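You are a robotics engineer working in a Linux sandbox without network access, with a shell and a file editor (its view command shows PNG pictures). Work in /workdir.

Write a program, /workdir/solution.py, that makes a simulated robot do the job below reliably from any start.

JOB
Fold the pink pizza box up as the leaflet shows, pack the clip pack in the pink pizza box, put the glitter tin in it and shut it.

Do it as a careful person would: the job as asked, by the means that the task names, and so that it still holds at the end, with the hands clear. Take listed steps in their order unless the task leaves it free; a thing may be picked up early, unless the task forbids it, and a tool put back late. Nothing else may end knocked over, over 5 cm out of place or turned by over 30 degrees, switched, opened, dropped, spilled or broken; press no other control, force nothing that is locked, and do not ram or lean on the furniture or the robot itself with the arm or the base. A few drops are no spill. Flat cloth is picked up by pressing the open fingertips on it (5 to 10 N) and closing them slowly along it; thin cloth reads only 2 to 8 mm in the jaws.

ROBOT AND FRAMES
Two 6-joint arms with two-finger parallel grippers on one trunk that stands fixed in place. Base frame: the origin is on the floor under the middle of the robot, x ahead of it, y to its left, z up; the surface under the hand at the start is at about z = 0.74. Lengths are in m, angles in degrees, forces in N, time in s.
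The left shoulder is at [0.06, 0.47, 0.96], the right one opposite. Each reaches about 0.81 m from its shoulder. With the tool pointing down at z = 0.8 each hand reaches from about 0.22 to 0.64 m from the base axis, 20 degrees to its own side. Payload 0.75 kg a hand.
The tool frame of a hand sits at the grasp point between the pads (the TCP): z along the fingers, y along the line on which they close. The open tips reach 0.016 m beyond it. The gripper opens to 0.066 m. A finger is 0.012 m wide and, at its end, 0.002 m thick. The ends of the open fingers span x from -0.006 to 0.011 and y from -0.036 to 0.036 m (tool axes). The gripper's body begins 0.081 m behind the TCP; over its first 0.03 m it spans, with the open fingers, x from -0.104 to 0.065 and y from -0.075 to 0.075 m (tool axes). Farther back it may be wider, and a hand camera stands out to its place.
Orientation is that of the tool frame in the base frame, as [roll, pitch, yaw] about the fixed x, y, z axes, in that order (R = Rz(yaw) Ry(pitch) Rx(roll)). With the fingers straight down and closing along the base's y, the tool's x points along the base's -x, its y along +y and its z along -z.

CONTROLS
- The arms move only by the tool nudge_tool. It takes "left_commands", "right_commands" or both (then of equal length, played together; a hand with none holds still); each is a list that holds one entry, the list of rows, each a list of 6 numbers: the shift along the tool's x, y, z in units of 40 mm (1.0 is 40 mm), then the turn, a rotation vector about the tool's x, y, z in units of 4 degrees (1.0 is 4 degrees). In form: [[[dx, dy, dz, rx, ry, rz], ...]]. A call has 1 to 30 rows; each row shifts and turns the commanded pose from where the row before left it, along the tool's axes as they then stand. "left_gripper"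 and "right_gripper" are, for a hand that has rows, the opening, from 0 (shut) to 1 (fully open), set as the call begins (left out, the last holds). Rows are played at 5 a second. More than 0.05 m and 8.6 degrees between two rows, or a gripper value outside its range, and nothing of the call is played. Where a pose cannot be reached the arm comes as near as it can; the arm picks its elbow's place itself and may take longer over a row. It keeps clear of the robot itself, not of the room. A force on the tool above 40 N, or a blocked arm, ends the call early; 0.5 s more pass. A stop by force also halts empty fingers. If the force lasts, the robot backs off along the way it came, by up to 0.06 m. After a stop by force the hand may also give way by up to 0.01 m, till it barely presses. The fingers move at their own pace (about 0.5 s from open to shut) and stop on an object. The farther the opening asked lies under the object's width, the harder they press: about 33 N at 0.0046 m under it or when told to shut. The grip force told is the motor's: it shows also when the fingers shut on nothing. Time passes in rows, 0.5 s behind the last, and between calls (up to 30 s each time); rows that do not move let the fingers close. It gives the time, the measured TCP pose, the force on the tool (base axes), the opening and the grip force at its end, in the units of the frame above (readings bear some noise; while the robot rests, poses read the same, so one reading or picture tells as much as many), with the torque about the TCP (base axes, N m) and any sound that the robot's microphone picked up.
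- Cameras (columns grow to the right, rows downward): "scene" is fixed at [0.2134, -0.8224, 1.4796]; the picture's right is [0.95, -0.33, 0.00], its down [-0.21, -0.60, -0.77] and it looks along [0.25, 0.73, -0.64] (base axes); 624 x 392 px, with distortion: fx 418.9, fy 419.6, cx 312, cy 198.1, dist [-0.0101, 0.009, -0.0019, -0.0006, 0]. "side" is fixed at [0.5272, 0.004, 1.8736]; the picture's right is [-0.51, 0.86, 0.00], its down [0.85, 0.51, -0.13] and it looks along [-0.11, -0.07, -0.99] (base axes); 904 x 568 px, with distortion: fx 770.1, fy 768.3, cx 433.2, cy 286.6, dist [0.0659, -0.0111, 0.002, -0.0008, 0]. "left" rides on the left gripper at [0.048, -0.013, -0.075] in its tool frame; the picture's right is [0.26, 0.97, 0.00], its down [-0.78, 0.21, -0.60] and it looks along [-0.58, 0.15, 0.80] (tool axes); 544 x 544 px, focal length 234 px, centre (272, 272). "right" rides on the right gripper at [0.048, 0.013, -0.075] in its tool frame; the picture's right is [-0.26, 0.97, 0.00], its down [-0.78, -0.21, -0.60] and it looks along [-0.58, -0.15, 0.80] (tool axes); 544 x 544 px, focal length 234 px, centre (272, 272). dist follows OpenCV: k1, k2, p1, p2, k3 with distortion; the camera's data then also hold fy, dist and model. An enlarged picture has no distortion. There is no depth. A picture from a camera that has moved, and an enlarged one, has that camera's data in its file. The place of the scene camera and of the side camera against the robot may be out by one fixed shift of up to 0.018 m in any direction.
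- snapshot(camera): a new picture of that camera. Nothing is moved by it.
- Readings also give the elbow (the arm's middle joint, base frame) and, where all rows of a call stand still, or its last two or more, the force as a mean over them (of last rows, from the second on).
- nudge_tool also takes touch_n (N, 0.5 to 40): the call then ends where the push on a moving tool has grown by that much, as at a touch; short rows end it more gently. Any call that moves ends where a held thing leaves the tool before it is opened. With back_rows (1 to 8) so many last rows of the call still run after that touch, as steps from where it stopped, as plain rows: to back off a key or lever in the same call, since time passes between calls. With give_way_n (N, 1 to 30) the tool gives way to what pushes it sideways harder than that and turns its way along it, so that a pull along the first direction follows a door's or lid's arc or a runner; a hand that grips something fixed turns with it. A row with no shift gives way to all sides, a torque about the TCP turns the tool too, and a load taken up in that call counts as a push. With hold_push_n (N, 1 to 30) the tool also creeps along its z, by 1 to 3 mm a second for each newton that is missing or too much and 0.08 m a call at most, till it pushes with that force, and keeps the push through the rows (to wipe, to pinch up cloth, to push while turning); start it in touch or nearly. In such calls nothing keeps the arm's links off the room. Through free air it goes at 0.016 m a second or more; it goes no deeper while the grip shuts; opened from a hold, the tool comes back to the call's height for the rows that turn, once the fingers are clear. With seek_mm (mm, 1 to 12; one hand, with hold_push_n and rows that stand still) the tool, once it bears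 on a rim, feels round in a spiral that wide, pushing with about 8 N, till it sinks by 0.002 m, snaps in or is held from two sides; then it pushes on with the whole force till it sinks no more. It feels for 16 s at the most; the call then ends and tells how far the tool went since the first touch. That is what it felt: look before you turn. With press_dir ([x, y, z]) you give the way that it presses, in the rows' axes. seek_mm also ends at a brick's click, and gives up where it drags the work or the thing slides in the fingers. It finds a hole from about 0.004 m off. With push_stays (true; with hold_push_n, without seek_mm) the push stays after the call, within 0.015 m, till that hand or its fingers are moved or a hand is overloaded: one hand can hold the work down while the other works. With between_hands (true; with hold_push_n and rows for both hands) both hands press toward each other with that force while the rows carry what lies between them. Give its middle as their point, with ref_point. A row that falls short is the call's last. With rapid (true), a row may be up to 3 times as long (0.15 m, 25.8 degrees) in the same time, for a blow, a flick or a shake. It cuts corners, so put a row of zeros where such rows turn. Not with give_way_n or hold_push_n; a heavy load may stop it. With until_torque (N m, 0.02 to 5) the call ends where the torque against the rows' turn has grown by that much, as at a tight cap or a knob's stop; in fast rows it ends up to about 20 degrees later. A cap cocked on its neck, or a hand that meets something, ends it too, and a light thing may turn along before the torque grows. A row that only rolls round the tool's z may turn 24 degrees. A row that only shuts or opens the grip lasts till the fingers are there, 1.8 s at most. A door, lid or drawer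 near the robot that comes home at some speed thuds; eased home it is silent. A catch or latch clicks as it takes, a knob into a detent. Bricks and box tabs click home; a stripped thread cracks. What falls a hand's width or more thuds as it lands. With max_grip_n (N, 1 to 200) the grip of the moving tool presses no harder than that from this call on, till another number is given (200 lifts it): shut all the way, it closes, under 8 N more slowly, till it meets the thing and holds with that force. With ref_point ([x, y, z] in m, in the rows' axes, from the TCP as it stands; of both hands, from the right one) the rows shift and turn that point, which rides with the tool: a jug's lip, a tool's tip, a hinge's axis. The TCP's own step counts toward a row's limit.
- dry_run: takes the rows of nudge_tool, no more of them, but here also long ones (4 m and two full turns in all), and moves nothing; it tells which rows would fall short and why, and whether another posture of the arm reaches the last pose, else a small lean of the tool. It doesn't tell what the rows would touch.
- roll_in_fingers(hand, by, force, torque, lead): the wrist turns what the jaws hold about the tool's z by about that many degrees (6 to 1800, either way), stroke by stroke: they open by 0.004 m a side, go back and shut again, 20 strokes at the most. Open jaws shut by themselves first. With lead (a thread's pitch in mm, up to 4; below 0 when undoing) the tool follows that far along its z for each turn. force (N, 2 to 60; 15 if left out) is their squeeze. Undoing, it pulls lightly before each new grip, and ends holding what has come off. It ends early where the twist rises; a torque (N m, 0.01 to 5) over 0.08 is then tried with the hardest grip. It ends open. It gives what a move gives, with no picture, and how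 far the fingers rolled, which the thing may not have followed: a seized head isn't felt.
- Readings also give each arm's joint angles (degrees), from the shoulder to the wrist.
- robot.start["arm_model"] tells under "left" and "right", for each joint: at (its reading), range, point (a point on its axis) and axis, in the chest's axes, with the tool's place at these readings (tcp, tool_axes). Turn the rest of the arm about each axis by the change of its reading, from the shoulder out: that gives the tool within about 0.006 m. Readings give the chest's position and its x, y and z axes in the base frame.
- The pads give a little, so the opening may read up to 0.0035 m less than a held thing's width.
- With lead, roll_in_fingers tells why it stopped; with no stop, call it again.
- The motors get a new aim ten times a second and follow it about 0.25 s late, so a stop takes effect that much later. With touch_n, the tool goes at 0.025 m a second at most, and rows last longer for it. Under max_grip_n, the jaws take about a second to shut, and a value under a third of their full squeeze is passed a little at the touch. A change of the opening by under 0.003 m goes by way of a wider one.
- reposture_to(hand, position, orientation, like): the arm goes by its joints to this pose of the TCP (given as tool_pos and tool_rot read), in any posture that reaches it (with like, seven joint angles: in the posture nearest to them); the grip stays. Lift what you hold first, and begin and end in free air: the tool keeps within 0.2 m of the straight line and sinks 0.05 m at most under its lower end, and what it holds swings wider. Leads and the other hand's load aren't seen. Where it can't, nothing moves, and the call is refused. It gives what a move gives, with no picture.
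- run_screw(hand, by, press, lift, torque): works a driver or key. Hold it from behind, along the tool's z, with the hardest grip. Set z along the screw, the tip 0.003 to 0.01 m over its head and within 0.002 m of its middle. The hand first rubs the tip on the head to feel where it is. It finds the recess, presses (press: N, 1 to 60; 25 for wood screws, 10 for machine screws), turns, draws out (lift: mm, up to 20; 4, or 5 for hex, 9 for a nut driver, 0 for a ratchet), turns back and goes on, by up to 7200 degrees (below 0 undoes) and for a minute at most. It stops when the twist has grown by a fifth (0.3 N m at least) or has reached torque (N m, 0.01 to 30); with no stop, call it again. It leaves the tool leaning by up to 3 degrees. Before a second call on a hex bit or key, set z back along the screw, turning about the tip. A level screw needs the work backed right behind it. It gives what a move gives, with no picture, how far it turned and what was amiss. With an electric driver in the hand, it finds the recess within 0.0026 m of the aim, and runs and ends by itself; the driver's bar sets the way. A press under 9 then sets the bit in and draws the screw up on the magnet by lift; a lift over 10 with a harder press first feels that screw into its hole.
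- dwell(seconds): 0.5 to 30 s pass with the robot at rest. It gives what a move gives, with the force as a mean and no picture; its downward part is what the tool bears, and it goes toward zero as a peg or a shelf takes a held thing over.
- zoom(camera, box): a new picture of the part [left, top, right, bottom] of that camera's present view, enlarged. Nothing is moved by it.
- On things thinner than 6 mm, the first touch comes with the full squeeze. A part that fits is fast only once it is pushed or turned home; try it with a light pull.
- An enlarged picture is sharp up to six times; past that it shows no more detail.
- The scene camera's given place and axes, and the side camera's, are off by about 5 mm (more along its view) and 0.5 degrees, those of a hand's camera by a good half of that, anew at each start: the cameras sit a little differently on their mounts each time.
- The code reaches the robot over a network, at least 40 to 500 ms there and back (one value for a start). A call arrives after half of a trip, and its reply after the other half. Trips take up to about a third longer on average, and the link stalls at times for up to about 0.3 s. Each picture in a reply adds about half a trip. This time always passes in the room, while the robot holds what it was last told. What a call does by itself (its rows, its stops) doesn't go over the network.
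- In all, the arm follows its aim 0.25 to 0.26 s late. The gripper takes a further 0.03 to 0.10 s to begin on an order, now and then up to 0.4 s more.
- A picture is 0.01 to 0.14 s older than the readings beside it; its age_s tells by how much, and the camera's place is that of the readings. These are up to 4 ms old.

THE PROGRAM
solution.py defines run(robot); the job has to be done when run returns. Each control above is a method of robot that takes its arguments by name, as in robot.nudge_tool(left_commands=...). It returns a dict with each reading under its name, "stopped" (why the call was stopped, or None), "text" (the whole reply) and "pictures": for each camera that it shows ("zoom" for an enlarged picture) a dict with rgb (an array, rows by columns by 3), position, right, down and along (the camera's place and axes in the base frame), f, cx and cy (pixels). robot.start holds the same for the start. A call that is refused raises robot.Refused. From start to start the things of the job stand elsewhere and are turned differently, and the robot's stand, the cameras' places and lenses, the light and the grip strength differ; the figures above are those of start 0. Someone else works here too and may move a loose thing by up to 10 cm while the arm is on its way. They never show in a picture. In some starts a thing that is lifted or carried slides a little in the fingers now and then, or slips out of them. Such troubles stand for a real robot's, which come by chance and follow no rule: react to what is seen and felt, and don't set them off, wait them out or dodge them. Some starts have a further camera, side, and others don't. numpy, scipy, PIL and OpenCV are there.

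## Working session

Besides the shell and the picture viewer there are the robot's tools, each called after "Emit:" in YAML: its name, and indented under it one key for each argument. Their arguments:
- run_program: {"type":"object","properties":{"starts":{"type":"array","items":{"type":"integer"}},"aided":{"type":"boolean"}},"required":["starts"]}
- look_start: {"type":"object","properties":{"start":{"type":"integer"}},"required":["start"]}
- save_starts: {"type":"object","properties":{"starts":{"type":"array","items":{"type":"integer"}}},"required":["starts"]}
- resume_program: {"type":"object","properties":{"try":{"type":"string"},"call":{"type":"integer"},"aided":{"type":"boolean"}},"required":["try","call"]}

Start 0 reads:
time: 0.0
left_tool_pos: [0.3476, 0.2305, 1.0101]
left_tool_rot: [179.5, -0.7, 179.8]
left_force: [-0.3, -0.4, 0.4]
left_ft_torque: [-0.01, -0.02, -0.01]
left_gripper_width: 0.066
left_grip_force: 0.1
left_joint angles: [39.7, 4.1, 0.0, 94.6, 0.1, 82.3, 39.5]
left_elbow: [0.1207, 0.4169, 1.2533]
right_tool_pos: [0.3341, -0.1118, 1.0211]
right_tool_rot: [-179.2, -0.4, -179.8]
right_force: [0.7, 0.2, 1.6]
right_ft_torque: [0.02, -0.02, -0.01]
right_gripper_width: 0.0663
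right_grip_force: 0.1
right_joint angles: [52.6, 19.0, 0.0, 71.6, -0.1, 90.3, 52.4]
right_elbow: [0.1553, -0.3503, 1.2249]
chest position: [-0.0, 0.0001, 0.96]
chest axes: [[1.0, 0.0, 0.0], [0.0, 1.0, 0.0], [0.0, 0.0, 1.0]]
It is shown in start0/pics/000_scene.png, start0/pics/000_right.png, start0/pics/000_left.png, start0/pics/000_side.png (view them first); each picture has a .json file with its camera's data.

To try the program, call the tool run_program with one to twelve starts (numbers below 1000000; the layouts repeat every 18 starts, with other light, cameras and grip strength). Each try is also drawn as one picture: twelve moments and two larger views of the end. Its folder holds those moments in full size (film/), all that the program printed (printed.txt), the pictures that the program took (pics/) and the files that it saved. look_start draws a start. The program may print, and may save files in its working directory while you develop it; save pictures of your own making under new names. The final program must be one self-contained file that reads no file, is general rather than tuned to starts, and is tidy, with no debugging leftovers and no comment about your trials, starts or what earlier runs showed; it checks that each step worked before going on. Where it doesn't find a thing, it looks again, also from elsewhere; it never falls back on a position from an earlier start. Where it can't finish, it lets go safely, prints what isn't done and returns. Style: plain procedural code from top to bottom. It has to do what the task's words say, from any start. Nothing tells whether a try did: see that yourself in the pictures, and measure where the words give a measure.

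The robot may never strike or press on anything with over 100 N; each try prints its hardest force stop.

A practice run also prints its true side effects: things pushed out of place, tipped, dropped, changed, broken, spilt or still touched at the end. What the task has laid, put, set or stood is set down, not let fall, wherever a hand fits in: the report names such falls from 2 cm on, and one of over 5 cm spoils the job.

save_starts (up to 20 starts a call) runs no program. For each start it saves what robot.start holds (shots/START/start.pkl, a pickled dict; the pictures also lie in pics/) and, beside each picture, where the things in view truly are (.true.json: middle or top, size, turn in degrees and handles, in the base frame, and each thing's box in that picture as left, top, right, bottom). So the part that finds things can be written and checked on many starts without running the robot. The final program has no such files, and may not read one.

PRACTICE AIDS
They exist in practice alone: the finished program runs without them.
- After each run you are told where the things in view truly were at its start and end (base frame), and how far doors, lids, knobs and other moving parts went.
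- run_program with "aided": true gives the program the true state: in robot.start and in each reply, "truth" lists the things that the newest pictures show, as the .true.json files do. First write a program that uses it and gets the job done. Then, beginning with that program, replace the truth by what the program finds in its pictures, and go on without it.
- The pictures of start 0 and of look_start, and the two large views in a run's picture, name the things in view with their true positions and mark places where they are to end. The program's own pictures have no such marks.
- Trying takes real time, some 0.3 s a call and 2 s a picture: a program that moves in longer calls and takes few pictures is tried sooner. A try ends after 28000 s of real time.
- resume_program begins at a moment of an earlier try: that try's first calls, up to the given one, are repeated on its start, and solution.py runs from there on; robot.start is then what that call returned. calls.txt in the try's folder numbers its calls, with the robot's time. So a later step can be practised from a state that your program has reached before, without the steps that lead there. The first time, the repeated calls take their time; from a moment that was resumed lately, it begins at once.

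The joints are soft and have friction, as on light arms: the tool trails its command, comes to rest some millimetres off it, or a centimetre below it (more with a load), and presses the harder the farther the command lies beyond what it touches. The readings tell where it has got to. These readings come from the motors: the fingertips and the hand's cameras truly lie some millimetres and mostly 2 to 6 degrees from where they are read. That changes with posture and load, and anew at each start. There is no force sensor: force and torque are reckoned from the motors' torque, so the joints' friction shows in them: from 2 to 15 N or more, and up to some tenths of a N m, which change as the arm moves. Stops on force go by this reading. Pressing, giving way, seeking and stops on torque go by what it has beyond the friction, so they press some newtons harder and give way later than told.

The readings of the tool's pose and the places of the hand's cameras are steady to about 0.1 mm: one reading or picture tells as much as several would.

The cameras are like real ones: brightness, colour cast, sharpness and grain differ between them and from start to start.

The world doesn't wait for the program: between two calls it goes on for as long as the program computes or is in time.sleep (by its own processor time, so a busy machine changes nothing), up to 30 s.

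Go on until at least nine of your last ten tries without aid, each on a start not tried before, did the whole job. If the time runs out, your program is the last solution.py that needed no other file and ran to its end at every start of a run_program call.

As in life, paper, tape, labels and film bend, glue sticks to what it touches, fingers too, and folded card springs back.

```bash
cd /workdir; ls -laR . | head -50; nproc; free -g; python3 -V; pip list 2>/dev/null | head -50
```

```text
.:
total 16
drwxr-xr-x  4 agent agent 4096 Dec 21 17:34 .
drwxr-xr-x 22 root  root  4096 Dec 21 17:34 ..
drwxr-xr-x  2 agent agent 4096 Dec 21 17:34 pics
drwxr-xr-x  3 agent agent 4096 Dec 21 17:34 start0

./pics:
total 8
drwxr-xr-x 2 agent agent 4096 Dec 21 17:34 .
drwxr-xr-x 4 agent agent 4096 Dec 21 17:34 ..

./start0:
total 12
drwxr-xr-x 3 agent agent 4096 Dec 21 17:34 .
drwxr-xr-x 4 agent agent 4096 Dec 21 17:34 ..
drwxr-xr-x 2 agent agent 4096 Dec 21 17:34 pics

./start0/pics:
total 1708
drwxr-xr-x 2 agent agent   4096 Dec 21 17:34 .
drwxr-xr-x 3 agent agent   4096 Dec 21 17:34 ..
-rw-r--r-- 1 agent agent    197 Jan  1  1970 000_left.json
-rw-r--r-- 1 agent agent 357941 Jan  1  1970 000_left.png
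-rw-r--r-- 1 agent agent    200 Jan  1  1970 000_right.json
-rw-r--r-- 1 agent agent 392778 Jan  1  1970 000_right.png
-rw-r--r-- 1 agent agent    275 Jan  1  1970 000_scene.json
-rw-r--r-- 1 agent agent 332213 Jan  1  1970 000_scene.png
-rw-r--r-- 1 agent agent    273 Jan  1  1970 000_side.json
-rw-r--r-- 1 agent agent 633149 Jan  1  1970 000_side.png
2
               total        used        free      shared  buff/cache   available
Mem:               3           0           3           0           0           3
Swap:              0           0           0
Python 3.13.15
```

View /workdir/start0/pics/000_scene.png

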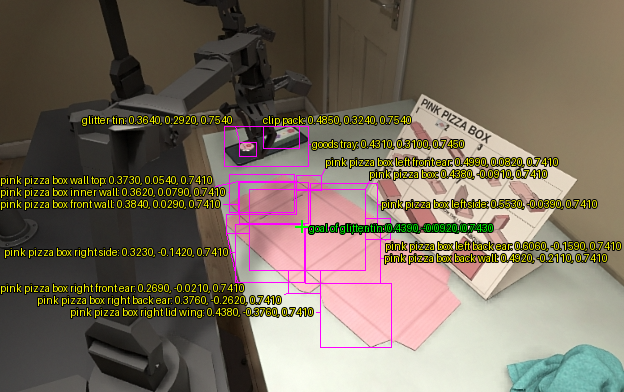

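View /workdir/start0/pics/000_side.png

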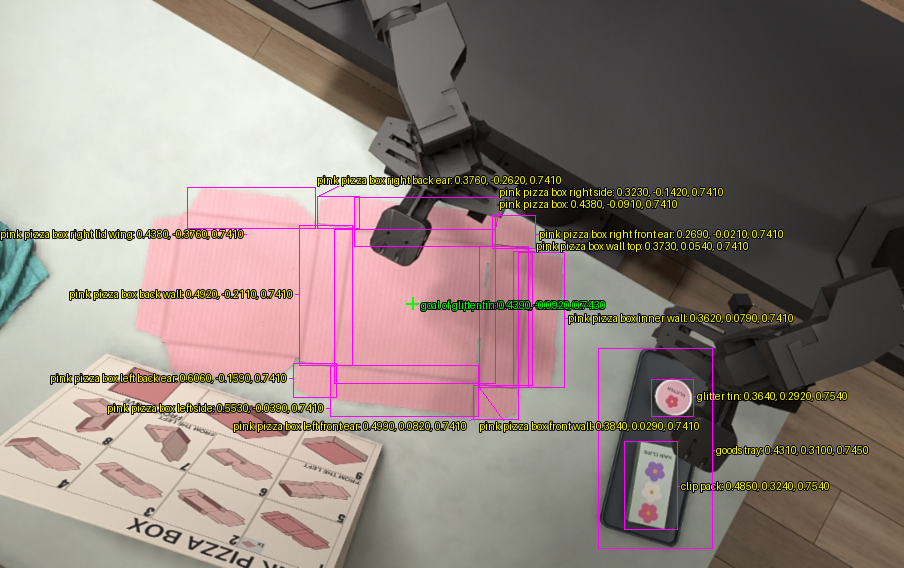

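View /workdir/start0/pics/000_left.png

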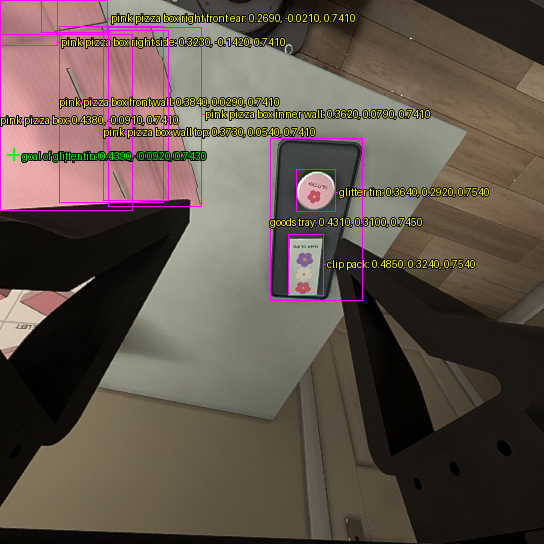

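View /workdir/start0/pics/000_right.png

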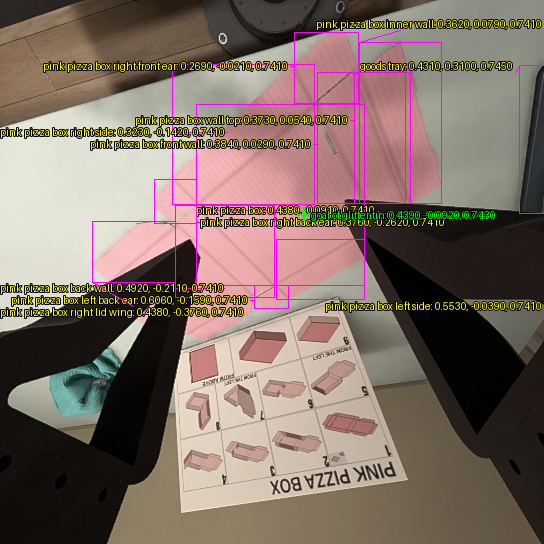

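Emit:
save_starts:
  starts: [0,1,2,3,4,5,6,7,8,9,10,11,12,13,14,15,16,17]

```text
shots/0: start.pkl, pics/000_scene.true.json, pics/000_right.true.json, pics/000_left.true.json, pics/000_side.true.json
shots/1: start.pkl, pics/000_scene.true.json, pics/000_right.true.json, pics/000_left.true.json, pics/000_side.true.json
shots/2: start.pkl, pics/000_scene.true.json, pics/000_right.true.json, pics/000_left.true.json, pics/000_side.true.json
shots/3: start.pkl, pics/000_scene.true.json, pics/000_right.true.json, pics/000_left.true.json, pics/000_side.true.json
shots/4: start.pkl, pics/000_scene.true.json, pics/000_right.true.json, pics/000_left.true.json, pics/000_side.true.json
shots/5: start.pkl, pics/000_scene.true.json, pics/000_right.true.json, pics/000_left.true.json, pics/000_side.true.json
shots/6: start.pkl, pics/000_scene.true.json, pics/000_right.true.json, pics/000_left.true.json, pics/000_side.true.json
shots/7: start.pkl, pics/000_scene.true.json, pics/000_right.true.json, pics/000_left.true.json, pics/000_side.true.json
shots/8: start.pkl, pics/000_scene.true.json, pics/000_right.true.json, pics/000_left.true.json, pics/000_side.true.json
shots/9: start.pkl, pics/000_scene.true.json, pics/000_right.true.json, pics/000_left.true.json, pics/000_side.true.json
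shots/10: start.pkl, pics/000_scene.true.json, pics/000_right.true.json, pics/000_left.true.json, pics/000_side.true.json
shots/11: start.pkl, pics/000_scene.true.json, pics/000_right.true.json, pics/000_left.true.json, pics/000_side.true.json
shots/12: start.pkl, pics/000_scene.true.json, pics/000_right.true.json, pics/000_left.true.json, pics/000_side.true.json
shots/13: start.pkl, pics/000_scene.true.json, pics/000_right.true.json, pics/000_left.true.json, pics/000_side.true.json
shots/14: start.pkl, pics/000_scene.true.json, pics/000_right.true.json, pics/000_left.true.json, pics/000_side.true.json
shots/15: start.pkl, pics/000_scene.true.json, pics/000_right.true.json, pics/000_left.true.json, pics/000_side.true.json
shots/16: start.pkl, pics/000_scene.true.json, pics/000_right.true.json, pics/000_left.true.json, pics/000_side.true.json
shots/17: start.pkl, pics/000_scene.true.json, pics/000_right.true.json, pics/000_left.true.json, pics/000_side.true.json
```

```bash
cd /workdir; cat start0/pics/*.json; python3 -c "
import numpy, scipy, cv2, PIL
print(numpy.__version__, scipy.__version__, cv2.__version__, PIL.__version__)
try:
    import matplotlib; print('mpl')
except Exception as e: print(e)
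try:
    import mujoco; print('mj')
except Exception as e: print(e)
"
```

```text
{"position": [0.3001, 0.2183, 1.0853], "right": [-0.2537, 0.9672, 0.0127], "down": [0.7842, 0.198, 0.5881], "along": [0.5663, 0.1591, -0.8087], "f": 233.5, "cx": 272.0, "cy": 272.0, "age_s": 0.031}{"position": [0.2863, -0.0989, 1.0964], "right": [0.2522, 0.9676, -0.0145], "down": [0.7812, -0.1947, 0.5932], "along": [0.5711, -0.1609, -0.805], "f": 233.5, "cx": 272.0, "cy": 272.0, "age_s": 0.027}{"position": [0.2134, -0.8224, 1.4796], "right": [0.9454, -0.3259, 0.0], "down": [-0.208, -0.6032, -0.77], "along": [0.2509, 0.7279, -0.6381], "f": 418.9, "cx": 312.0, "cy": 198.1, "fy": 419.6, "dist": [-0.0101, 0.009, -0.0019, -0.0006, 0], "model": "radial", "age_s": 0.039}{"position": [0.5272, 0.004, 1.8736], "right": [-0.5122, 0.8588, 0.0], "down": [0.8517, 0.508, -0.1284], "along": [-0.1103, -0.0658, -0.9917], "f": 770.1, "cx": 433.2, "cy": 286.6, "fy": 768.3, "dist": [0.0659, -0.0111, 0.002, -0.0008, 0], "model": "radial", "age_s": 0.05}2.3.5 1.16.1 4.12.0 12.3.0
No module named 'matplotlib'
mj
```

```bash
cd /workdir; ls shots/0 shots/0/pics; cat shots/0/pics/000_side.true.json | python3 -c "
import json,sys
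d=json.load(sys.stdin)
print(type(d))
for t in (d if isinstance(d,list) else d.items()): print(t)
"; python3 -c "
import pickle
d=pickle.load(open('shots/0/start.pkl','rb'))
for k,v in d.items():
    if k=='pictures':
        for c,p in v.items(): print(c,{a:(b if a!='rgb' else b.shape) for a,b in p.items()})
    else: print(k,':',v)
"
```

```text
shots/0:
pics
start.pkl

shots/0/pics:
000_left.json
000_left.png
000_left.true.json
000_right.json
000_right.png
000_right.true.json
000_scene.json
000_scene.png
000_scene.true.json
000_side.json
000_side.png
000_side.true.json
<class 'dict'>
('time_s', 0.0)
('things', [{'name': 'pink pizza box', 'centre': [0.438, -0.091, 0.741], 'size': [0.203, 0.213, 0.003], 'yaw': -156.0, 'tilt': 0, 'foot_top_z': [0.74, 0.743], 'box': [334, 229, 495, 383]}, {'name': 'clip pack', 'centre': [0.485, 0.324, 0.754], 'size': [0.05, 0.11, 0.02], 'yaw': -71.0, 'tilt': 0, 'foot_top_z': [0.744, 0.764], 'box': [624, 441, 677, 529]}, {'name': 'pink pizza box inside', 'top': [0.439, -0.092, 0.743], 'size': [0.176, 0.176], 'yaw': -156.0}, {'name': 'glitter tin', 'centre': [0.364, 0.292, 0.754], 'size': [0.053, 0.053, 0.021], 'yaw': -85.0, 'tilt': 0, 'foot_top_z': [0.744, 0.765], 'box': [651, 379, 693, 416]}, {'name': 'pink pizza box right side', 'centre': [0.323, -0.142, 0.741], 'moves': 'turns', 'axis': [-0.41, 0.91, 0.0], 'pivot': [0.345, -0.132, 0.741], 'now': 0.0, 'shut_open': [90.0, 0.0], 'box': [354, 197, 495, 246]}, {'name': 'goods tray', 'centre': [0.431, 0.31, 0.745], 'size': [0.11, 0.26, 0.01], 'yaw': -75.0, 'tilt': 0, 'foot_top_z': [0.74, 0.75], 'box': [598, 348, 712, 548]}, {'name': 'pink pizza box right front ear', 'centre': [0.269, -0.021, 0.741], 'handles': [[0.263, 0.001, 0.741]], 'moves': 'turns', 'axis': [0.91, 0.41, 0.0], 'pivot': [0.28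, -0.048, 0.741], 'now': -0.0, 'shut_open': [90.0, 0.0], 'box': [492, 215, 535, 248]}, {'name': 'pink pizza box inner wall', 'centre': [0.362, 0.079, 0.741], 'handles': [[0.355, 0.094, 0.741]], 'moves': 'turns', 'axis': [0.91, 0.41, 0.0], 'pivot': [0.372, 0.057, 0.741], 'now': 0.0, 'shut_open': [90.0, 0.0], 'box': [518, 252, 564, 387]}, {'name': 'pink pizza box front wall', 'centre': [0.384, 0.029, 0.741], 'moves': 'turns', 'axis': [0.91, 0.41, 0.0], 'pivot': [0.394, 0.006, 0.741], 'now': -0.0, 'shut_open': [90.0, 0.0], 'box': [479, 246, 528, 387]}, {'name': 'pink pizza box wall top', 'centre': [0.373, 0.054, 0.741], 'moves': 'turns', 'axis': [0.91, 0.41, 0.0], 'pivot': [0.374, 0.051, 0.741], 'now': -0.0, 'shut_open': [90.0, 0.0], 'box': [513, 251, 532, 385]}, {'name': 'pink pizza box right back ear', 'centre': [0.376, -0.262, 0.741], 'handles': [[0.389, -0.279, 0.741]], 'moves': 'turns', 'axis': [-0.91, -0.41, 0.0], 'pivot': [0.364, -0.237, 0.741], 'now': 0.0, 'shut_open': [90.0, 0.0], 'box': [317, 196, 359, 228]}, {'name': 'pink pizza box back wall', 'centre': [0.492, -0.211, 0.741], 'moves': 'turns', 'axis': [-0.91, -0.41, 0.0], 'pivot': [0.482, -0.188, 0.741], 'now': -0.0, 'shut_open': [90.0, 0.0], 'box': [299, 225, 352, 365]}, {'name': 'pink pizza box left front ear', 'centre': [0.499, 0.082, 0.741], 'handles': [[0.481, 0.098, 0.741]], 'moves': 'turns', 'axis': [0.91, 0.41, 0.0], 'pivot': [0.511, 0.055, 0.741], 'now': -0.0, 'shut_open': [90.0, 0.0], 'box': [473, 385, 518, 419]}, {'name': 'pink pizza box left side', 'centre': [0.553, -0.039, 0.741], 'moves': 'turns', 'axis': [0.41, -0.91, 0.0], 'pivot': [0.531, -0.049, 0.741], 'now': 0.0, 'shut_open': [90.0, 0.0], 'box': [330, 365, 478, 416]}, {'name': 'pink pizza box left back ear', 'centre': [0.606, -0.159, 0.741],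 'handles': [[0.606, -0.182, 0.741]], 'moves': 'turns', 'axis': [-0.91, -0.41, 0.0], 'pivot': [0.596, -0.133, 0.741], 'now': 0.0, 'shut_open': [90.0, 0.0], 'box': [293, 363, 336, 397]}, {'name': 'pink pizza box right lid wing', 'centre': [0.438, -0.376, 0.741], 'handles': [[0.43, -0.392, 0.741]], 'moves': 'turns', 'axis': [-0.41, 0.91, 0.0], 'pivot': [0.455, -0.365, 0.741], 'now': 0.0, 'shut_open': [90.0, 0.0], 'box': [187, 187, 315, 228]}])
stopped : None
text : time: 0.0
left_tool_pos: [0.3476, 0.2305, 1.0101]
left_tool_rot: [179.5, -0.7, 179.8]
left_force: [-0.3, -0.4, 0.4]
left_ft_torque: [-0.01, -0.02, -0.01]
left_gripper_width: 0.066
left_grip_force: 0.1
left_joint angles: [39.7, 4.1, 0.0, 94.6, 0.1, 82.3, 39.5]
left_elbow: [0.1207, 0.4169, 1.2533]
right_tool_pos: [0.3341, -0.1118, 1.0211]
right_tool_rot: [-179.2, -0.4, -179.8]
right_force: [0.7, 0.2, 1.6]
right_ft_torque: [0.02, -0.02, -0.01]
right_gripper_width: 0.0663
right_grip_force: 0.1
right_joint angles: [52.6, 19.0, 0.0, 71.6, -0.1, 90.3, 52.4]
right_elbow: [0.1553, -0.3503, 1.2249]
chest position: [-0.0, 0.0001, 0.96]
chest axes: [[1.0, 0.0, 0.0], [0.0, 1.0, 0.0], [0.0, 0.0, 1.0]]
time : 0.0
left_tool_pos : [0.3476, 0.2305, 1.0101]
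left_tool_rot : [179.5, -0.7, 179.8]
left_force : [-0.3, -0.4, 0.4]
left_ft_torque : [-0.01, -0.02, -0.01]
left_gripper_width : 0.066
left_grip_force : 0.1
left_joint angles : [39.7, 4.1, 0.0, 94.6, 0.1, 82.3, 39.5]
left_elbow : [0.1207, 0.4169, 1.2533]
right_tool_pos : [0.3341, -0.1118, 1.0211]
right_tool_rot : [-179.2, -0.4, -179.8]
right_force : [0.7, 0.2, 1.6]
right_ft_torque : [0.02, -0.02, -0.01]
right_gripper_width : 0.0663
right_grip_force : 0.1
right_joint angles : [52.6, 19.0, 0.0, 71.6, -0.1, 90.3, 52.4]
right_elbow : [0.1553, -0.3503, 1.2249]
chest position : [-0.0, 0.0001, 0.96]
chest axes : [[1.0, 0.0, 0.0], [0.0, 1.0, 0.0], [0.0, 0.0, 1.0]]
scene {'position': array([ 0.2134, -0.8224,  1.4796]), 'right': array([ 0.9454, -0.3259,  0.    ]), 'down': array([-0.208 , -0.6032, -0.77  ]), 'along': array([ 0.2509,  0.7279, -0.6381]), 'f': 418.9, 'cx': 312.0, 'cy': 198.1, 'fy': 419.6, 'dist': array([-0.0101,  0.009 , -0.0019, -0.0006,  0.    ]), 'model': 'radial', 'age_s': 0.039, 'rgb': (392, 624, 3)}
right {'position': array([ 0.2863, -0.0989,  1.0964]), 'right': array([ 0.2522,  0.9676, -0.0145]), 'down': array([ 0.7812, -0.1947,  0.5932]), 'along': array([ 0.5711, -0.1609, -0.805 ]), 'f': 233.5, 'cx': 272.0, 'cy': 272.0, 'age_s': 0.027, 'rgb': (544, 544, 3)}
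left {'position': array([0.3001, 0.2183, 1.0853]), 'right': array([-0.2537,  0.9672,  0.0127]), 'down': array([0.7842, 0.198 , 0.5881]), 'along': array([ 0.5663,  0.1591, -0.8087]), 'f': 233.5, 'cx': 272.0, 'cy': 272.0, 'age_s': 0.031, 'rgb': (544, 544, 3)}
side {'position': array([0.5272, 0.004 , 1.8736]), 'right': array([-0.5122,  0.8588,  0.    ]), 'down': array([ 0.8517,  0.508 , -0.1284]), 'along': array([-0.1103, -0.0658, -0.9917]), 'f': 770.1, 'cx': 433.2, 'cy': 286.6, 'fy': 768.3, 'dist': array([ 0.0659, -0.0111,  0.002 , -0.0008,  0.    ]), 'model': 'radial', 'age_s': 0.05, 'rgb': (568, 904, 3)}
arm_model : {'left': {'at': [39.73, 4.07, 0.0, 94.6, 0.09, 82.27, 39.51], 'range': [[-175.0, 175.0], [-104.0, 70.0], [0.0, 0.0], [2.0, 178.0], [-175.0, 175.0], [-105.0, 126.0], [-175.0, 175.0]], 'point': [[0.06, 0.47, -0.0481], [0.06, 0.47, 0.0], [0.06, 0.47, 0.0], [0.1221, 0.4184, 0.295], [0.2741, 0.292, 0.2649], [0.3502, 0.2289, 0.2498], [0.3487, 0.2298, 0.145]], 'axis': [[0.0, 0.0, -1.0], [0.6391, 0.7691, 0.0], [0.0, 0.0, 0.0], [0.6391, 0.7691, 0.0], [-0.7603, 0.6318, 0.1508], [0.6389, 0.7693, -0.0016], [0.0136, -0.0092, 0.9999]], 'slides': [False, False, False, False, False, False, False], 'tcp': [0.3475, 0.2307, 0.0501], 'tool_axes': [[-0.9999, 0.0027, 0.0129], [0.0028, 1.0, 0.0092], [-0.0129, 0.0092, -0.9999]]}, 'right': {'at': [52.63, 19.03, 0.0, 71.58, -0.09, 90.27, 52.4], 'range': [[-175.0, 175.0], [-104.0, 70.0], [0.0, 0.0], [2.0, 178.0], [-175.0, 175.0], [-105.0, 126.0], [-175.0, 175.0]], 'point': [[0.06, -0.47, -0.048], [0.06, -0.47, 0.0], [0.06, -0.47, 0.0], [0.1536, -0.3475, 0.2642], [0.275, -0.1886, 0.2621], [0.3357, -0.1091, 0.261], [0.3348, -0.1105, 0.1563]], 'axis': [[0.0, 0.0, 1.0], [-0.7947, 0.607, 0.0], [0.0, 0.0, 0.0], [-0.7947, 0.607, 0.0], [0.607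, 0.7946, -0.0106], [-0.7947, 0.607, -0.0016], [-0.008, -0.0131, -0.9999]], 'slides': [False, False, False, False, False, False, False], 'tcp': [0.3341, -0.1117, 0.0613], 'tool_axes': [[-1.0, -0.0032, 0.0073], [-0.0033, 0.9999, -0.0131], [-0.0072, -0.0131, -0.9999]]}}
```

```bash
cd /workdir; mkdir -p tools view; cat > tools/ov.py <<'E'
import pickle,json,glob,numpy as np,cv2
for s in range(18):
    d=pickle.load(open(f'shots/{s}/start.pkl','rb'))
    th={}
    for f in glob.glob(f'shots/{s}/pics/*.true.json'):
        for t in json.load(open(f))['things']: th[t['name']]=t
    print(s,list(d['pictures'].keys()), d['left_tool_pos'],d['right_tool_pos'], d['chest position'])
    for n,t in th.items():
        if 'size' in t: print('   ',n,t.get('centre',t.get('top')),t['size'],t['yaw'])
    print('    parts',[n[15:] for n in th if 'size' not in th[n]])
E
python3 tools/ov.py
```

```text
0 ['scene', 'right', 'left', 'side'] [0.3476, 0.2305, 1.0101] [0.3341, -0.1118, 1.0211] [-0.0, 0.0001, 0.96]
    pink pizza box [0.438, -0.091, 0.741] [0.203, 0.213, 0.003] -156.0
    clip pack [0.485, 0.324, 0.754] [0.05, 0.11, 0.02] -71.0
    pink pizza box inside [0.439, -0.092, 0.743] [0.176, 0.176] -156.0
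    glitter tin [0.364, 0.292, 0.754] [0.053, 0.053, 0.021] -85.0
    goods tray [0.431, 0.31, 0.745] [0.11, 0.26, 0.01] -75.0
    parts ['right side', 'right front ear', 'inner wall', 'front wall', 'wall top', 'right back ear', 'back wall', 'left front ear', 'left side', 'left back ear', 'right lid wing']
1 ['scene', 'right', 'left', 'side'] [0.3731, 0.2722, 1.0278] [0.3376, -0.0989, 0.9845] [0.0, -0.0001, 0.9601]
    pink pizza box [0.286, -0.103, 0.741] [0.203, 0.213, 0.003] 168.0
    clip pack [0.365, 0.237, 0.754] [0.05, 0.11, 0.02] 136.0
    pink pizza box inside [0.286, -0.105, 0.743] [0.176, 0.176] 168.0
    glitter tin [0.459, 0.32, 0.754] [0.053, 0.053, 0.021] 122.0
    goods tray [0.406, 0.273, 0.745] [0.11, 0.26, 0.01] 132.0
    box leaflet [0.676, -0.104, 0.873] [0.42, 0.193, 0.265] -100.0
    parts ['left side', 'front wall', 'left front ear', 'back wall', 'wall top', 'left back ear', 'right side', 'inner wall', 'right front ear', 'lid']
2 ['scene', 'right', 'left', 'side'] [0.3654, 0.2025, 1.0158] [0.3347, -0.1101, 0.9912] [-0.0001, -0.0, 0.9601]
    pink pizza box [0.368, -0.097, 0.741] [0.203, 0.213, 0.003] 177.0
    clip pack [0.38, 0.23, 0.754] [0.05, 0.11, 0.02] -146.0
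    pink pizza box inside [0.368, -0.099, 0.743] [0.176, 0.176] 177.0
    glitter tin [0.318, 0.338, 0.754] [0.053, 0.053, 0.021] -160.0
    goods tray [0.353, 0.278, 0.745] [0.11, 0.26, 0.01] -150.0
    parts ['right side', 'back wall', 'right back ear', 'front wall', 'left side', 'inner wall', 'right front ear', 'wall top', 'left back ear', 'left front ear', 'lid']
3 ['scene', 'right', 'left', 'side'] [0.3265, 0.7173, 1.0638] [0.3699, -0.1922, 1.0323] [0.0003, 0.0, 0.9601]
    pink pizza box [0.468, -0.133, 0.741] [0.203, 0.213, 0.003] 177.0
    clip pack [0.53, 0.217, 0.754] [0.05, 0.11, 0.02] 76.0
    pink pizza box inside [0.468, -0.135, 0.743] [0.176, 0.176] 177.0
    glitter tin [0.649, 0.178, 0.754] [0.053, 0.053, 0.021] 62.0
    parts ['right side', 'right back ear', 'back wall', 'right lid wing', 'right front ear', 'lid', 'front wall', 'left side', 'left back ear', 'wall top', 'inner wall', 'left lid wing']
4 ['scene', 'right', 'left', 'side'] [0.3406, 0.0907, 1.0388] [0.4074, -0.2418, 0.9737] [-0.0001, -0.0002, 0.9598]
    pink pizza box [0.376, -0.162, 0.741] [0.203, 0.213, 0.003] -160.0
    clip pack [0.384, 0.262, 0.754] [0.05, 0.11, 0.02] -2.0
    pink pizza box inside [0.376, -0.164, 0.743] [0.176, 0.176] -160.0
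    glitter tin [0.372, 0.138, 0.754] [0.053, 0.053, 0.021] -16.0
    goods tray [0.379, 0.208, 0.745] [0.11, 0.26, 0.01] -6.0
    parts ['back wall', 'left back ear', 'right back ear', 'left side', 'right side', 'lid', 'inner wall', 'left lid wing', 'front wall', 'right lid wing', 'wall top']
5 ['scene', 'right', 'left', 'side'] [0.3162, 0.158, 1.0719] [0.2785, -0.075, 1.0674] [0.0, 0.0001, 0.96]
    pink pizza box [0.357, -0.105, 0.741] [0.203, 0.213, 0.003] -175.0
    clip pack [0.447, 0.214, 0.754] [0.05, 0.11, 0.02] 115.0
    pink pizza box inside [0.357, -0.106, 0.743] [0.176, 0.176] -175.0
    glitter tin [0.564, 0.258, 0.754] [0.053, 0.053, 0.021] 101.0
    goods tray [0.499, 0.234, 0.745] [0.11, 0.26, 0.01] 111.0
    parts ['right side', 'inner wall', 'right front ear', 'wall top', 'front wall', 'right back ear', 'back wall', 'left front ear', 'left side', 'left back ear', 'right lid wing']
6 ['scene', 'right', 'left', 'side'] [0.4095, 0.3242, 1.0159] [0.2892, -0.0055, 1.0722] [0.0001, -0.0, 0.96]
    pink pizza box [0.311, -0.076, 0.741] [0.203, 0.213, 0.003] -157.0
    clip pack [0.344, 0.34, 0.754] [0.05, 0.11, 0.02] 58.0
    pink pizza box inside [0.311, -0.077, 0.743] [0.176, 0.176] -157.0
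    glitter tin [0.445, 0.266, 0.754] [0.053, 0.053, 0.021] 44.0
    goods tray [0.388, 0.308, 0.745] [0.11, 0.26, 0.01] 54.0
    parts ['front wall', 'wall top', 'inner wall', 'left front ear', 'left side', 'right side', 'back wall', 'left back ear', 'right back ear']
7 ['scene', 'right', 'left', 'side'] [0.2757, 0.0865, 1.0647] [0.3814, -0.1676, 0.9784] [0.0001, 0.0, 0.96]
    pink pizza box [0.302, -0.176, 0.741] [0.203, 0.213, 0.003] -171.0
    clip pack [0.33, 0.13, 0.754] [0.05, 0.11, 0.02] -154.0
    pink pizza box inside [0.302, -0.178, 0.743] [0.176, 0.176] -171.0
    glitter tin [0.283, 0.245, 0.754] [0.053, 0.053, 0.021] -168.0
    goods tray [0.309, 0.181, 0.745] [0.11, 0.26, 0.01] -158.0
    parts ['left side', 'left back ear', 'left front ear', 'front wall', 'back wall', 'wall top', 'inner wall', 'right side', 'right back ear', 'left lid wing', 'lid']
8 ['scene', 'right', 'left', 'side'] [0.3532, 0.2233, 1.0715] [0.2844, -0.0451, 0.946] [0.0, 0.0002, 0.9601]
    pink pizza box [0.28, -0.071, 0.741] [0.203, 0.213, 0.003] -169.0
    clip pack [0.404, 0.322, 0.754] [0.05, 0.11, 0.02] -70.0
    pink pizza box inside [0.281, -0.073, 0.743] [0.176, 0.176] -169.0
    glitter tin [0.284, 0.287, 0.754] [0.053, 0.053, 0.021] -84.0
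    goods tray [0.351, 0.306, 0.745] [0.11, 0.26, 0.01] -74.0
    box leaflet [0.638, -0.065, 0.873] [0.42, 0.193, 0.265] -80.0
    parts ['front wall', 'left side', 'wall top', 'right side', 'left front ear', 'back wall', 'inner wall', 'left back ear', 'right back ear', 'lid']
9 ['scene', 'right', 'left', 'side'] [0.3763, 0.179, 0.9851] [0.3709, -0.1892, 0.9792] [-0.0001, 0.0001, 0.96]
    pink pizza box [0.342, -0.159, 0.741] [0.203, 0.213, 0.003] 161.0
    clip pack [0.538, 0.189, 0.754] [0.05, 0.11, 0.02] -101.0
    pink pizza box inside [0.341, -0.16, 0.743] [0.176, 0.176] 161.0
    glitter tin [0.418, 0.221, 0.754] [0.053, 0.053, 0.021] -115.0
    goods tray [0.485, 0.203, 0.745] [0.11, 0.26, 0.01] -105.0
    parts ['left side', 'back wall', 'front wall', 'left back ear', 'right side', 'left front ear', 'inner wall', 'wall top', 'right back ear', 'right front ear', 'lid']
10 ['scene', 'right', 'left', 'side'] [0.3661, 0.2735, 1.0724] [0.2848, -0.046, 1.0621] [-0.0001, -0.0, 0.9601]
    pink pizza box [0.344, -0.058, 0.741] [0.203, 0.213, 0.003] -166.0
    clip pack [0.417, 0.264, 0.754] [0.05, 0.11, 0.02] -103.0
    pink pizza box inside [0.344, -0.06, 0.743] [0.176, 0.176] -166.0
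    glitter tin [0.297, 0.3, 0.754] [0.053, 0.053, 0.021] -117.0
    goods tray [0.364, 0.28, 0.745] [0.11, 0.26, 0.01] -107.0
    parts ['right side', 'front wall', 'right front ear', 'wall top', 'back wall', 'right back ear', 'inner wall', 'left side', 'left front ear', 'left back ear', 'lid']
11 ['scene', 'right', 'left', 'side'] [0.3111, 0.168, 1.044] [0.4064, -0.2211, 0.972] [-0.0, -0.0001, 0.9598]
    pink pizza box [0.309, -0.148, 0.741] [0.203, 0.213, 0.003] -179.0
    clip pack [0.384, 0.26, 0.754] [0.05, 0.11, 0.02] -49.0
    pink pizza box inside [0.309, -0.15, 0.743] [0.176, 0.176] -179.0
    glitter tin [0.284, 0.185, 0.754] [0.053, 0.053, 0.021] -63.0
    box leaflet [0.636, -0.301, 0.873] [0.42, 0.193, 0.265] -95.0
    goods tray [0.34, 0.227, 0.745] [0.11, 0.26, 0.01] -53.0
    parts ['left back ear', 'left side', 'back wall', 'left lid wing', 'lid', 'left front ear', 'front wall', 'right back ear', 'right side', 'inner wall']
12 ['scene', 'right', 'left', 'side'] [0.3117, 0.1669, 1.0605] [0.369, -0.195, 1.0299] [0.0001, -0.0002, 0.9602]
    pink pizza box [0.384, -0.129, 0.741] [0.203, 0.213, 0.003] 151.0
    clip pack [0.544, 0.258, 0.754] [0.05, 0.11, 0.02] -33.0
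    pink pizza box inside [0.383, -0.131, 0.743] [0.176, 0.176] 151.0
    glitter tin [0.469, 0.159, 0.754] [0.053, 0.053, 0.021] -47.0
    parts ['back wall', 'left side', 'left back ear', 'right side', 'right back ear', 'right front ear', 'lid', 'front wall', 'left lid wing', 'wall top', 'left front ear', 'right lid wing']
13 ['scene', 'right', 'left', 'side'] [0.3788, 0.174, 0.9773] [0.2734, -0.0923, 1.0675] [0.0, -0.0001, 0.96]
    pink pizza box [0.315, -0.177, 0.741] [0.203, 0.213, 0.003] -169.0
    clip pack [0.421, 0.137, 0.754] [0.05, 0.11, 0.02] -143.0
    pink pizza box inside [0.315, -0.178, 0.743] [0.176, 0.176] -169.0
    glitter tin [0.352, 0.241, 0.754] [0.053, 0.053, 0.021] -157.0
    goods tray [0.391, 0.182, 0.745] [0.11, 0.26, 0.01] -147.0
    parts ['inner wall', 'left front ear', 'wall top', 'front wall', 'right front ear', 'right side', 'left side', 'back wall', 'right back ear', 'left back ear']
14 ['scene', 'right', 'left', 'side'] [0.364, 0.2046, 0.9985] [0.3375, -0.1002, 0.9809] [-0.0, 0.0, 0.96]
    pink pizza box [0.344, -0.098, 0.741] [0.203, 0.213, 0.003] 172.0
    clip pack [0.412, 0.201, 0.754] [0.05, 0.11, 0.02] 103.0
    pink pizza box inside [0.344, -0.1, 0.743] [0.176, 0.176] 172.0
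    glitter tin [0.535, 0.221, 0.754] [0.053, 0.053, 0.021] 89.0
    goods tray [0.466, 0.21, 0.745] [0.11, 0.26, 0.01] 99.0
    parts ['right side', 'back wall', 'left side', 'front wall', 'inner wall', 'wall top', 'right back ear', 'right front ear', 'left back ear', 'left front ear', 'lid']
15 ['scene', 'right', 'left', 'side'] [0.3835, 0.2915, 1.0621] [0.3504, -0.0372, 1.0226] [0.0002, 0.0, 0.96]
    pink pizza box [0.416, -0.098, 0.741] [0.203, 0.213, 0.003] 167.0
    clip pack [0.368, 0.289, 0.754] [0.05, 0.11, 0.02] 97.0
    pink pizza box inside [0.416, -0.1, 0.743] [0.176, 0.176] 167.0
    glitter tin [0.492, 0.296, 0.754] [0.053, 0.053, 0.021] 83.0
    goods tray [0.423, 0.292, 0.745] [0.11, 0.26, 0.01] 93.0
    parts ['right side', 'right front ear', 'front wall', 'wall top', 'inner wall', 'right back ear', 'back wall', 'left side', 'left front ear', 'left back ear', 'right lid wing']
16 ['scene', 'right', 'left', 'side'] [0.3765, 0.2908, 0.9936] [0.3482, -0.0544, 1.0125] [-0.0, -0.0001, 0.9598]
    pink pizza box [0.259, -0.037, 0.741] [0.203, 0.213, 0.003] 179.0
    clip pack [0.476, 0.237, 0.754] [0.05, 0.11, 0.02] -119.0
    pink pizza box inside [0.259, -0.039, 0.743] [0.176, 0.176] 179.0
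    glitter tin [0.372, 0.306, 0.754] [0.053, 0.053, 0.021] -133.0
    goods tray [0.43, 0.267, 0.745] [0.11, 0.26, 0.01] -123.0
    box leaflet [0.695, -0.137, 0.873] [0.42, 0.193, 0.265] -84.0
    parts ['left side', 'left back ear', 'back wall', 'inner wall', 'left front ear', 'front wall', 'wall top', 'left lid wing', 'lid']
17 ['scene', 'right', 'left', 'side'] [0.3561, 0.2175, 1.0342] [0.3463, -0.0653, 0.9721] [-0.0, 0.0, 0.96]
    pink pizza box [0.391, -0.077, 0.741] [0.203, 0.213, 0.003] 179.0
    clip pack [0.44, 0.299, 0.754] [0.05, 0.11, 0.02] -63.0
    pink pizza box inside [0.391, -0.079, 0.743] [0.176, 0.176] 179.0
    glitter tin [0.325, 0.251, 0.754] [0.053, 0.053, 0.021] -77.0
    goods tray [0.39, 0.278, 0.745] [0.11, 0.26, 0.01] -67.0
    parts ['right side', 'front wall', 'right front ear', 'back wall', 'wall top', 'right back ear', 'left side', 'inner wall', 'left front ear', 'left back ear', 'lid']
```

```bash
cd /workdir; cat > tools/mont.py <<'E'
import pickle,numpy as np,cv2,sys
def mont(ims,cols,w):
    ims=[cv2.resize(i,(w,int(w*ims[0].shape[0]/ims[0].shape[1])),interpolation=cv2.INTER_AREA) for i in ims]
    while len(ims)%cols: ims.append(np.zeros_like(ims[0]))
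    return np.vstack([np.hstack(ims[i:i+cols]) for i in range(0,len(ims),cols)])
if __name__=='__main__':
  for cam in ['scene','side']:
    ims=[]
    for s in range(18):
        d=pickle.load(open(f'shots/{s}/start.pkl','rb'))
        im=d['pictures'][cam]['rgb'][:,:,::-1].copy()
        cv2.putText(im,str(s),(10,40),0,1.3,(0,255,255),2)
        ims.append(im)
    cv2.imwrite(f'view/{cam}A.png',mont(ims[:9],3,620))
    cv2.imwrite(f'view/{cam}B.png',mont(ims[9:],3,620))
E
python3 tools/mont.py
```

```text
(no output)
```

View /workdir/view/sceneA.png

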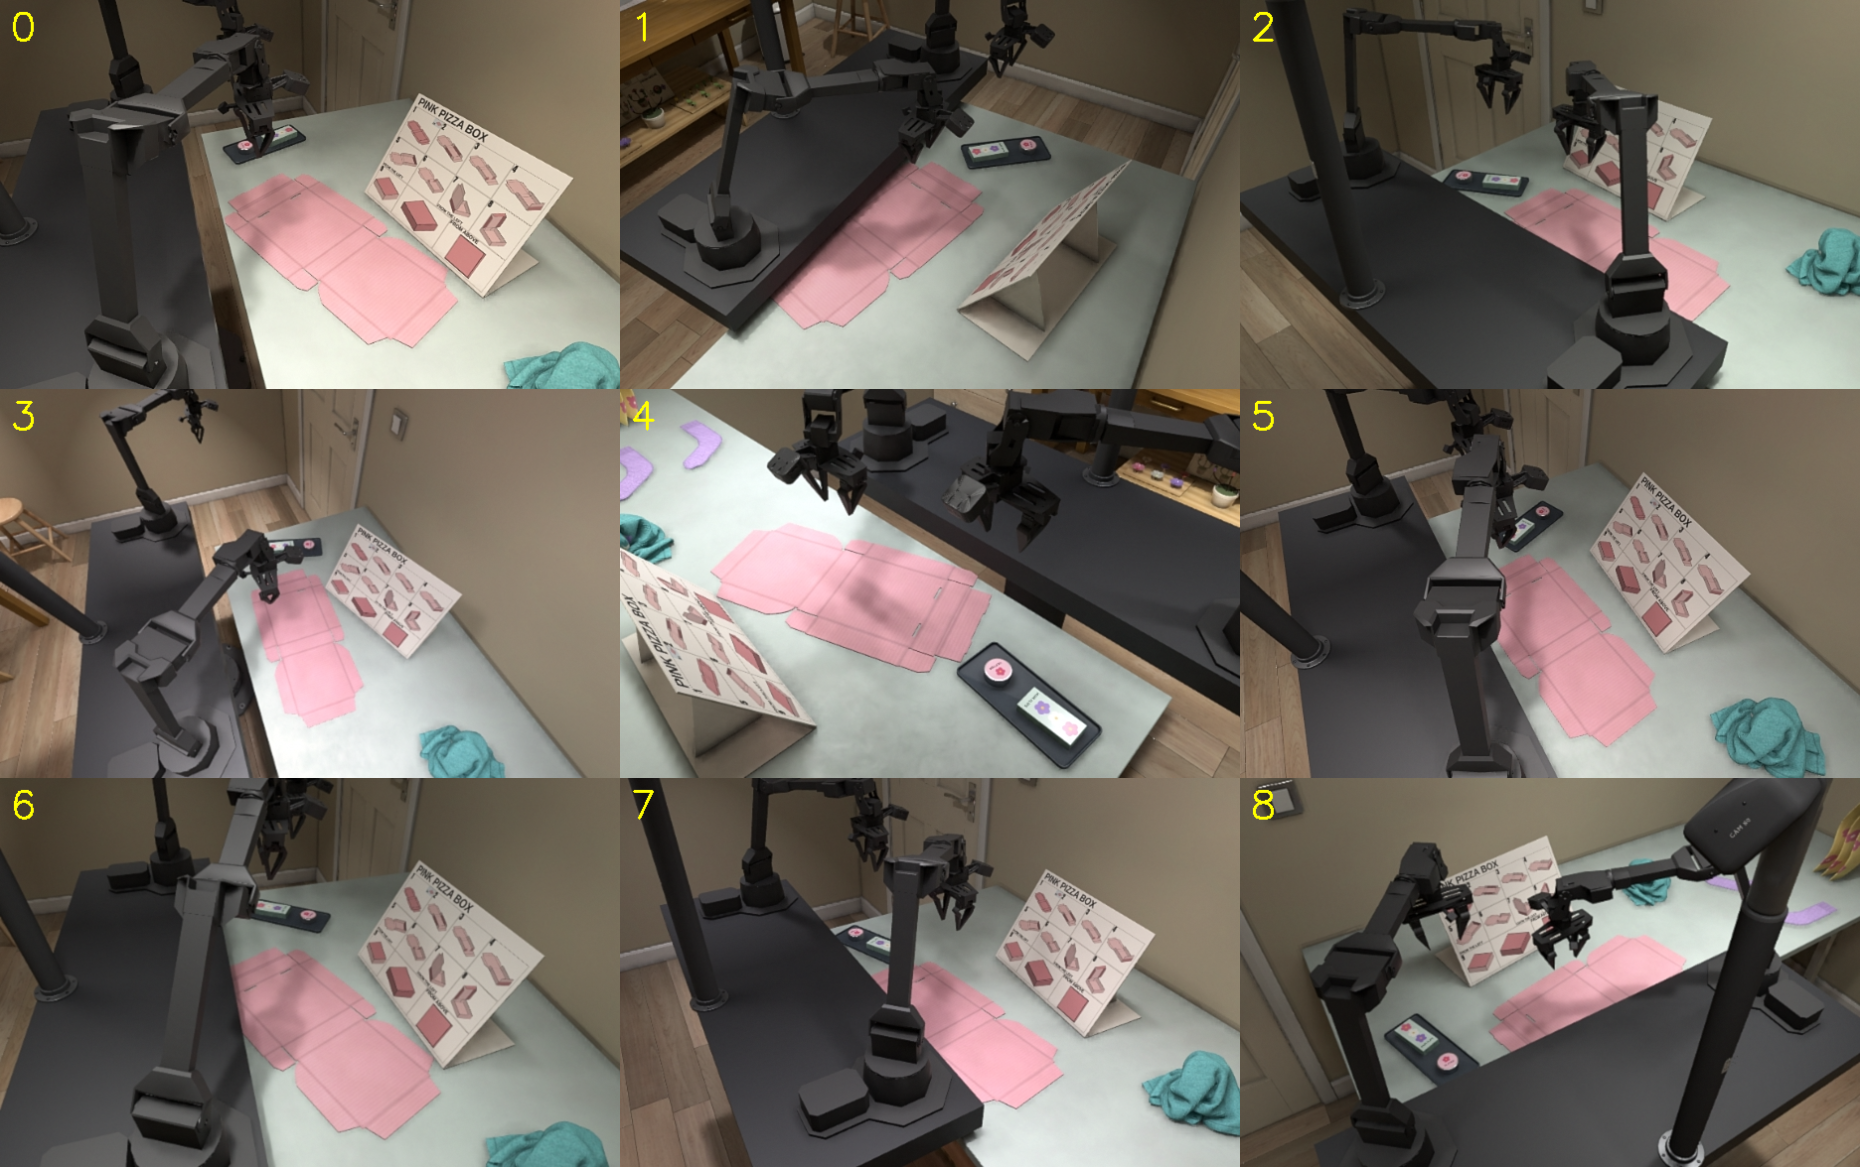

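View /workdir/view/sideA.png

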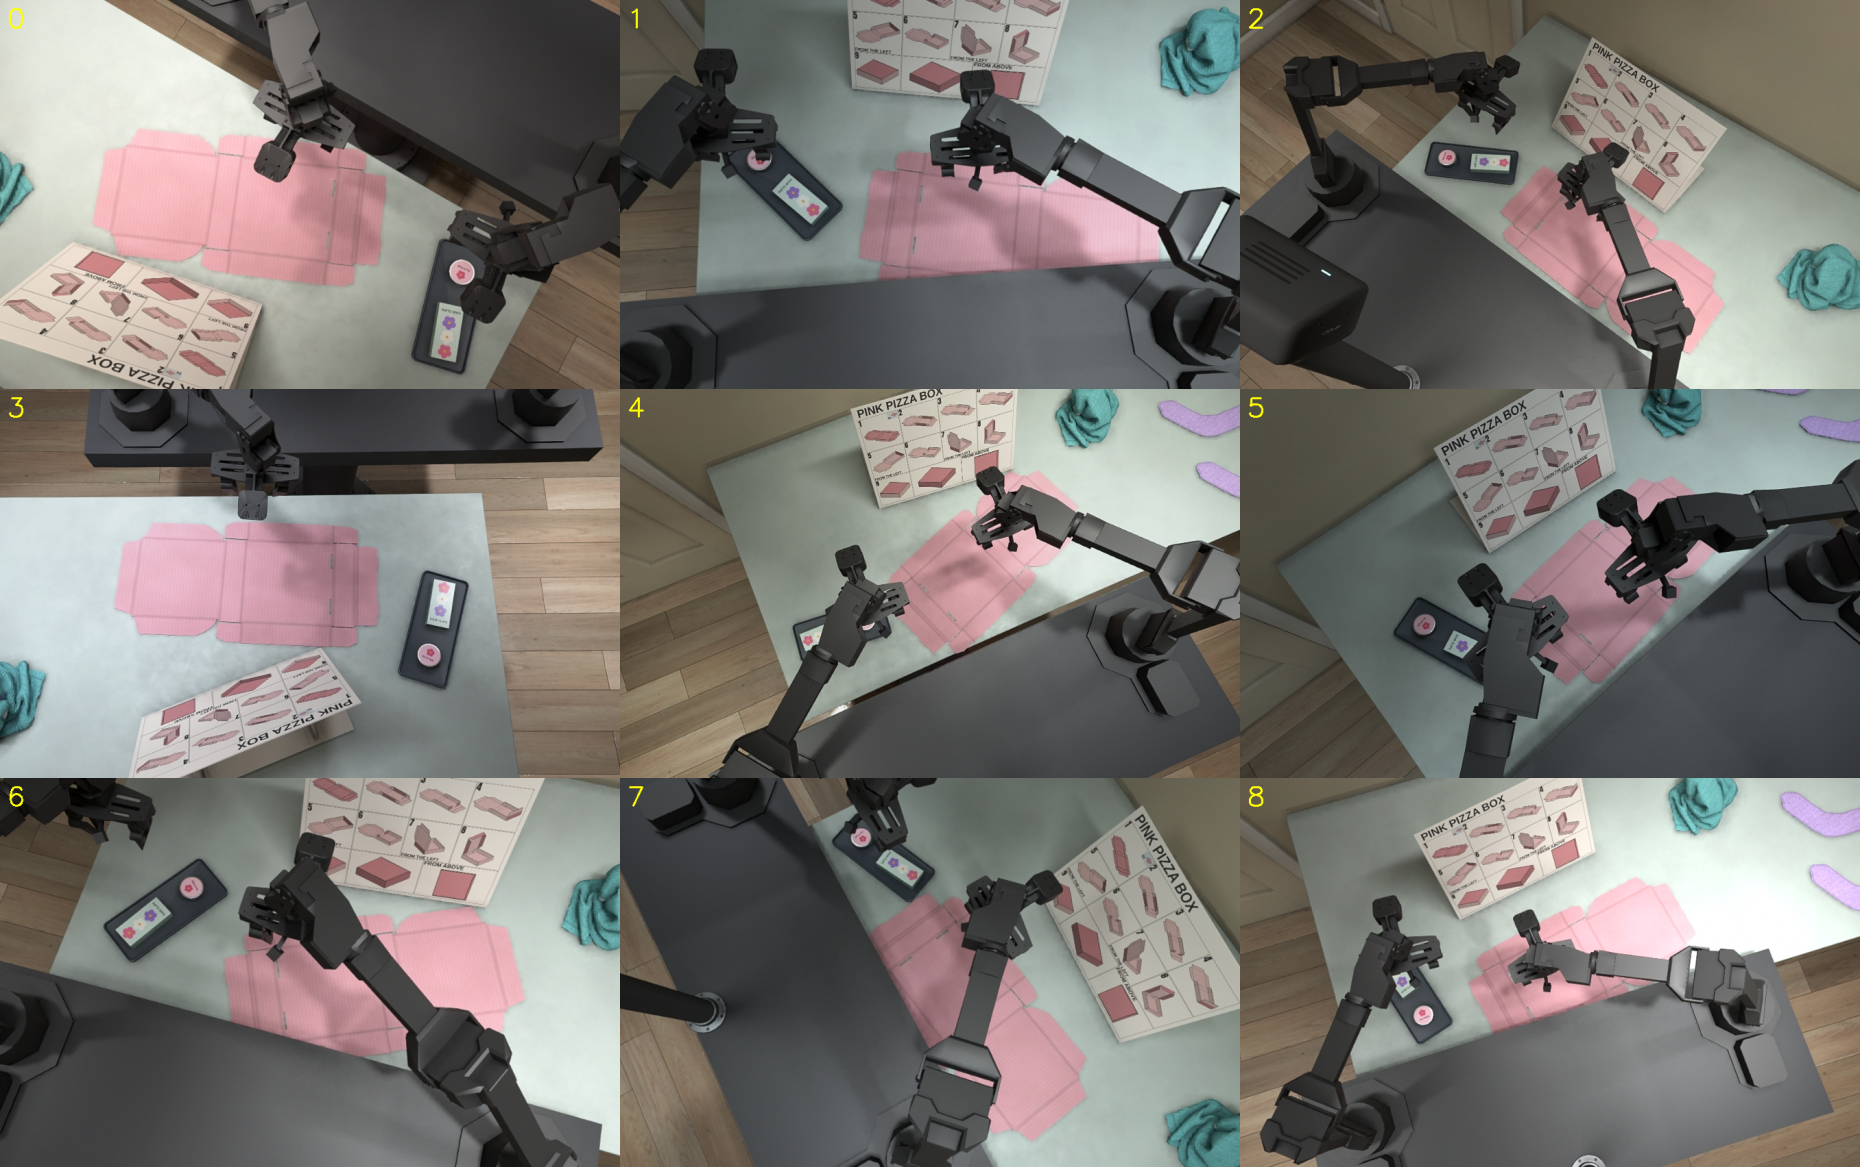

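```bash
cd /workdir; cat > solution.py <<'E'
import numpy as np, cv2, json
def run(robot):
    print(robot.start.get('truth'))
    print([a for a in dir(robot) if not a.startswith('_')])
    for i,b in enumerate([[480,0,740,200],[680,0,904,200],[480,100,740,300],[640,100,904,300]]):
        pass
    r=robot.zoom(camera='right',box=[160,290,420,530]); print(r['text'], {k:(v if k!='rgb' else v.shape) for k,v in r['pictures']['zoom'].items()})
    for b in [[290,400,410,500],[180,410,300,520],[260,340,380,440],[170,350,290,450],[250,290,370,390],[170,310,290,410]]:
        robot.zoom(camera='right',box=b)
    for b in [[360,85,480,205],[440,120,580,240],[360,150,480,270],[430,180,550,300]]:
        robot.zoom(camera='scene',box=b)
    robot.zoom(camera='side',box=[120,170,580,430])
E
```

```text
(no output)
```

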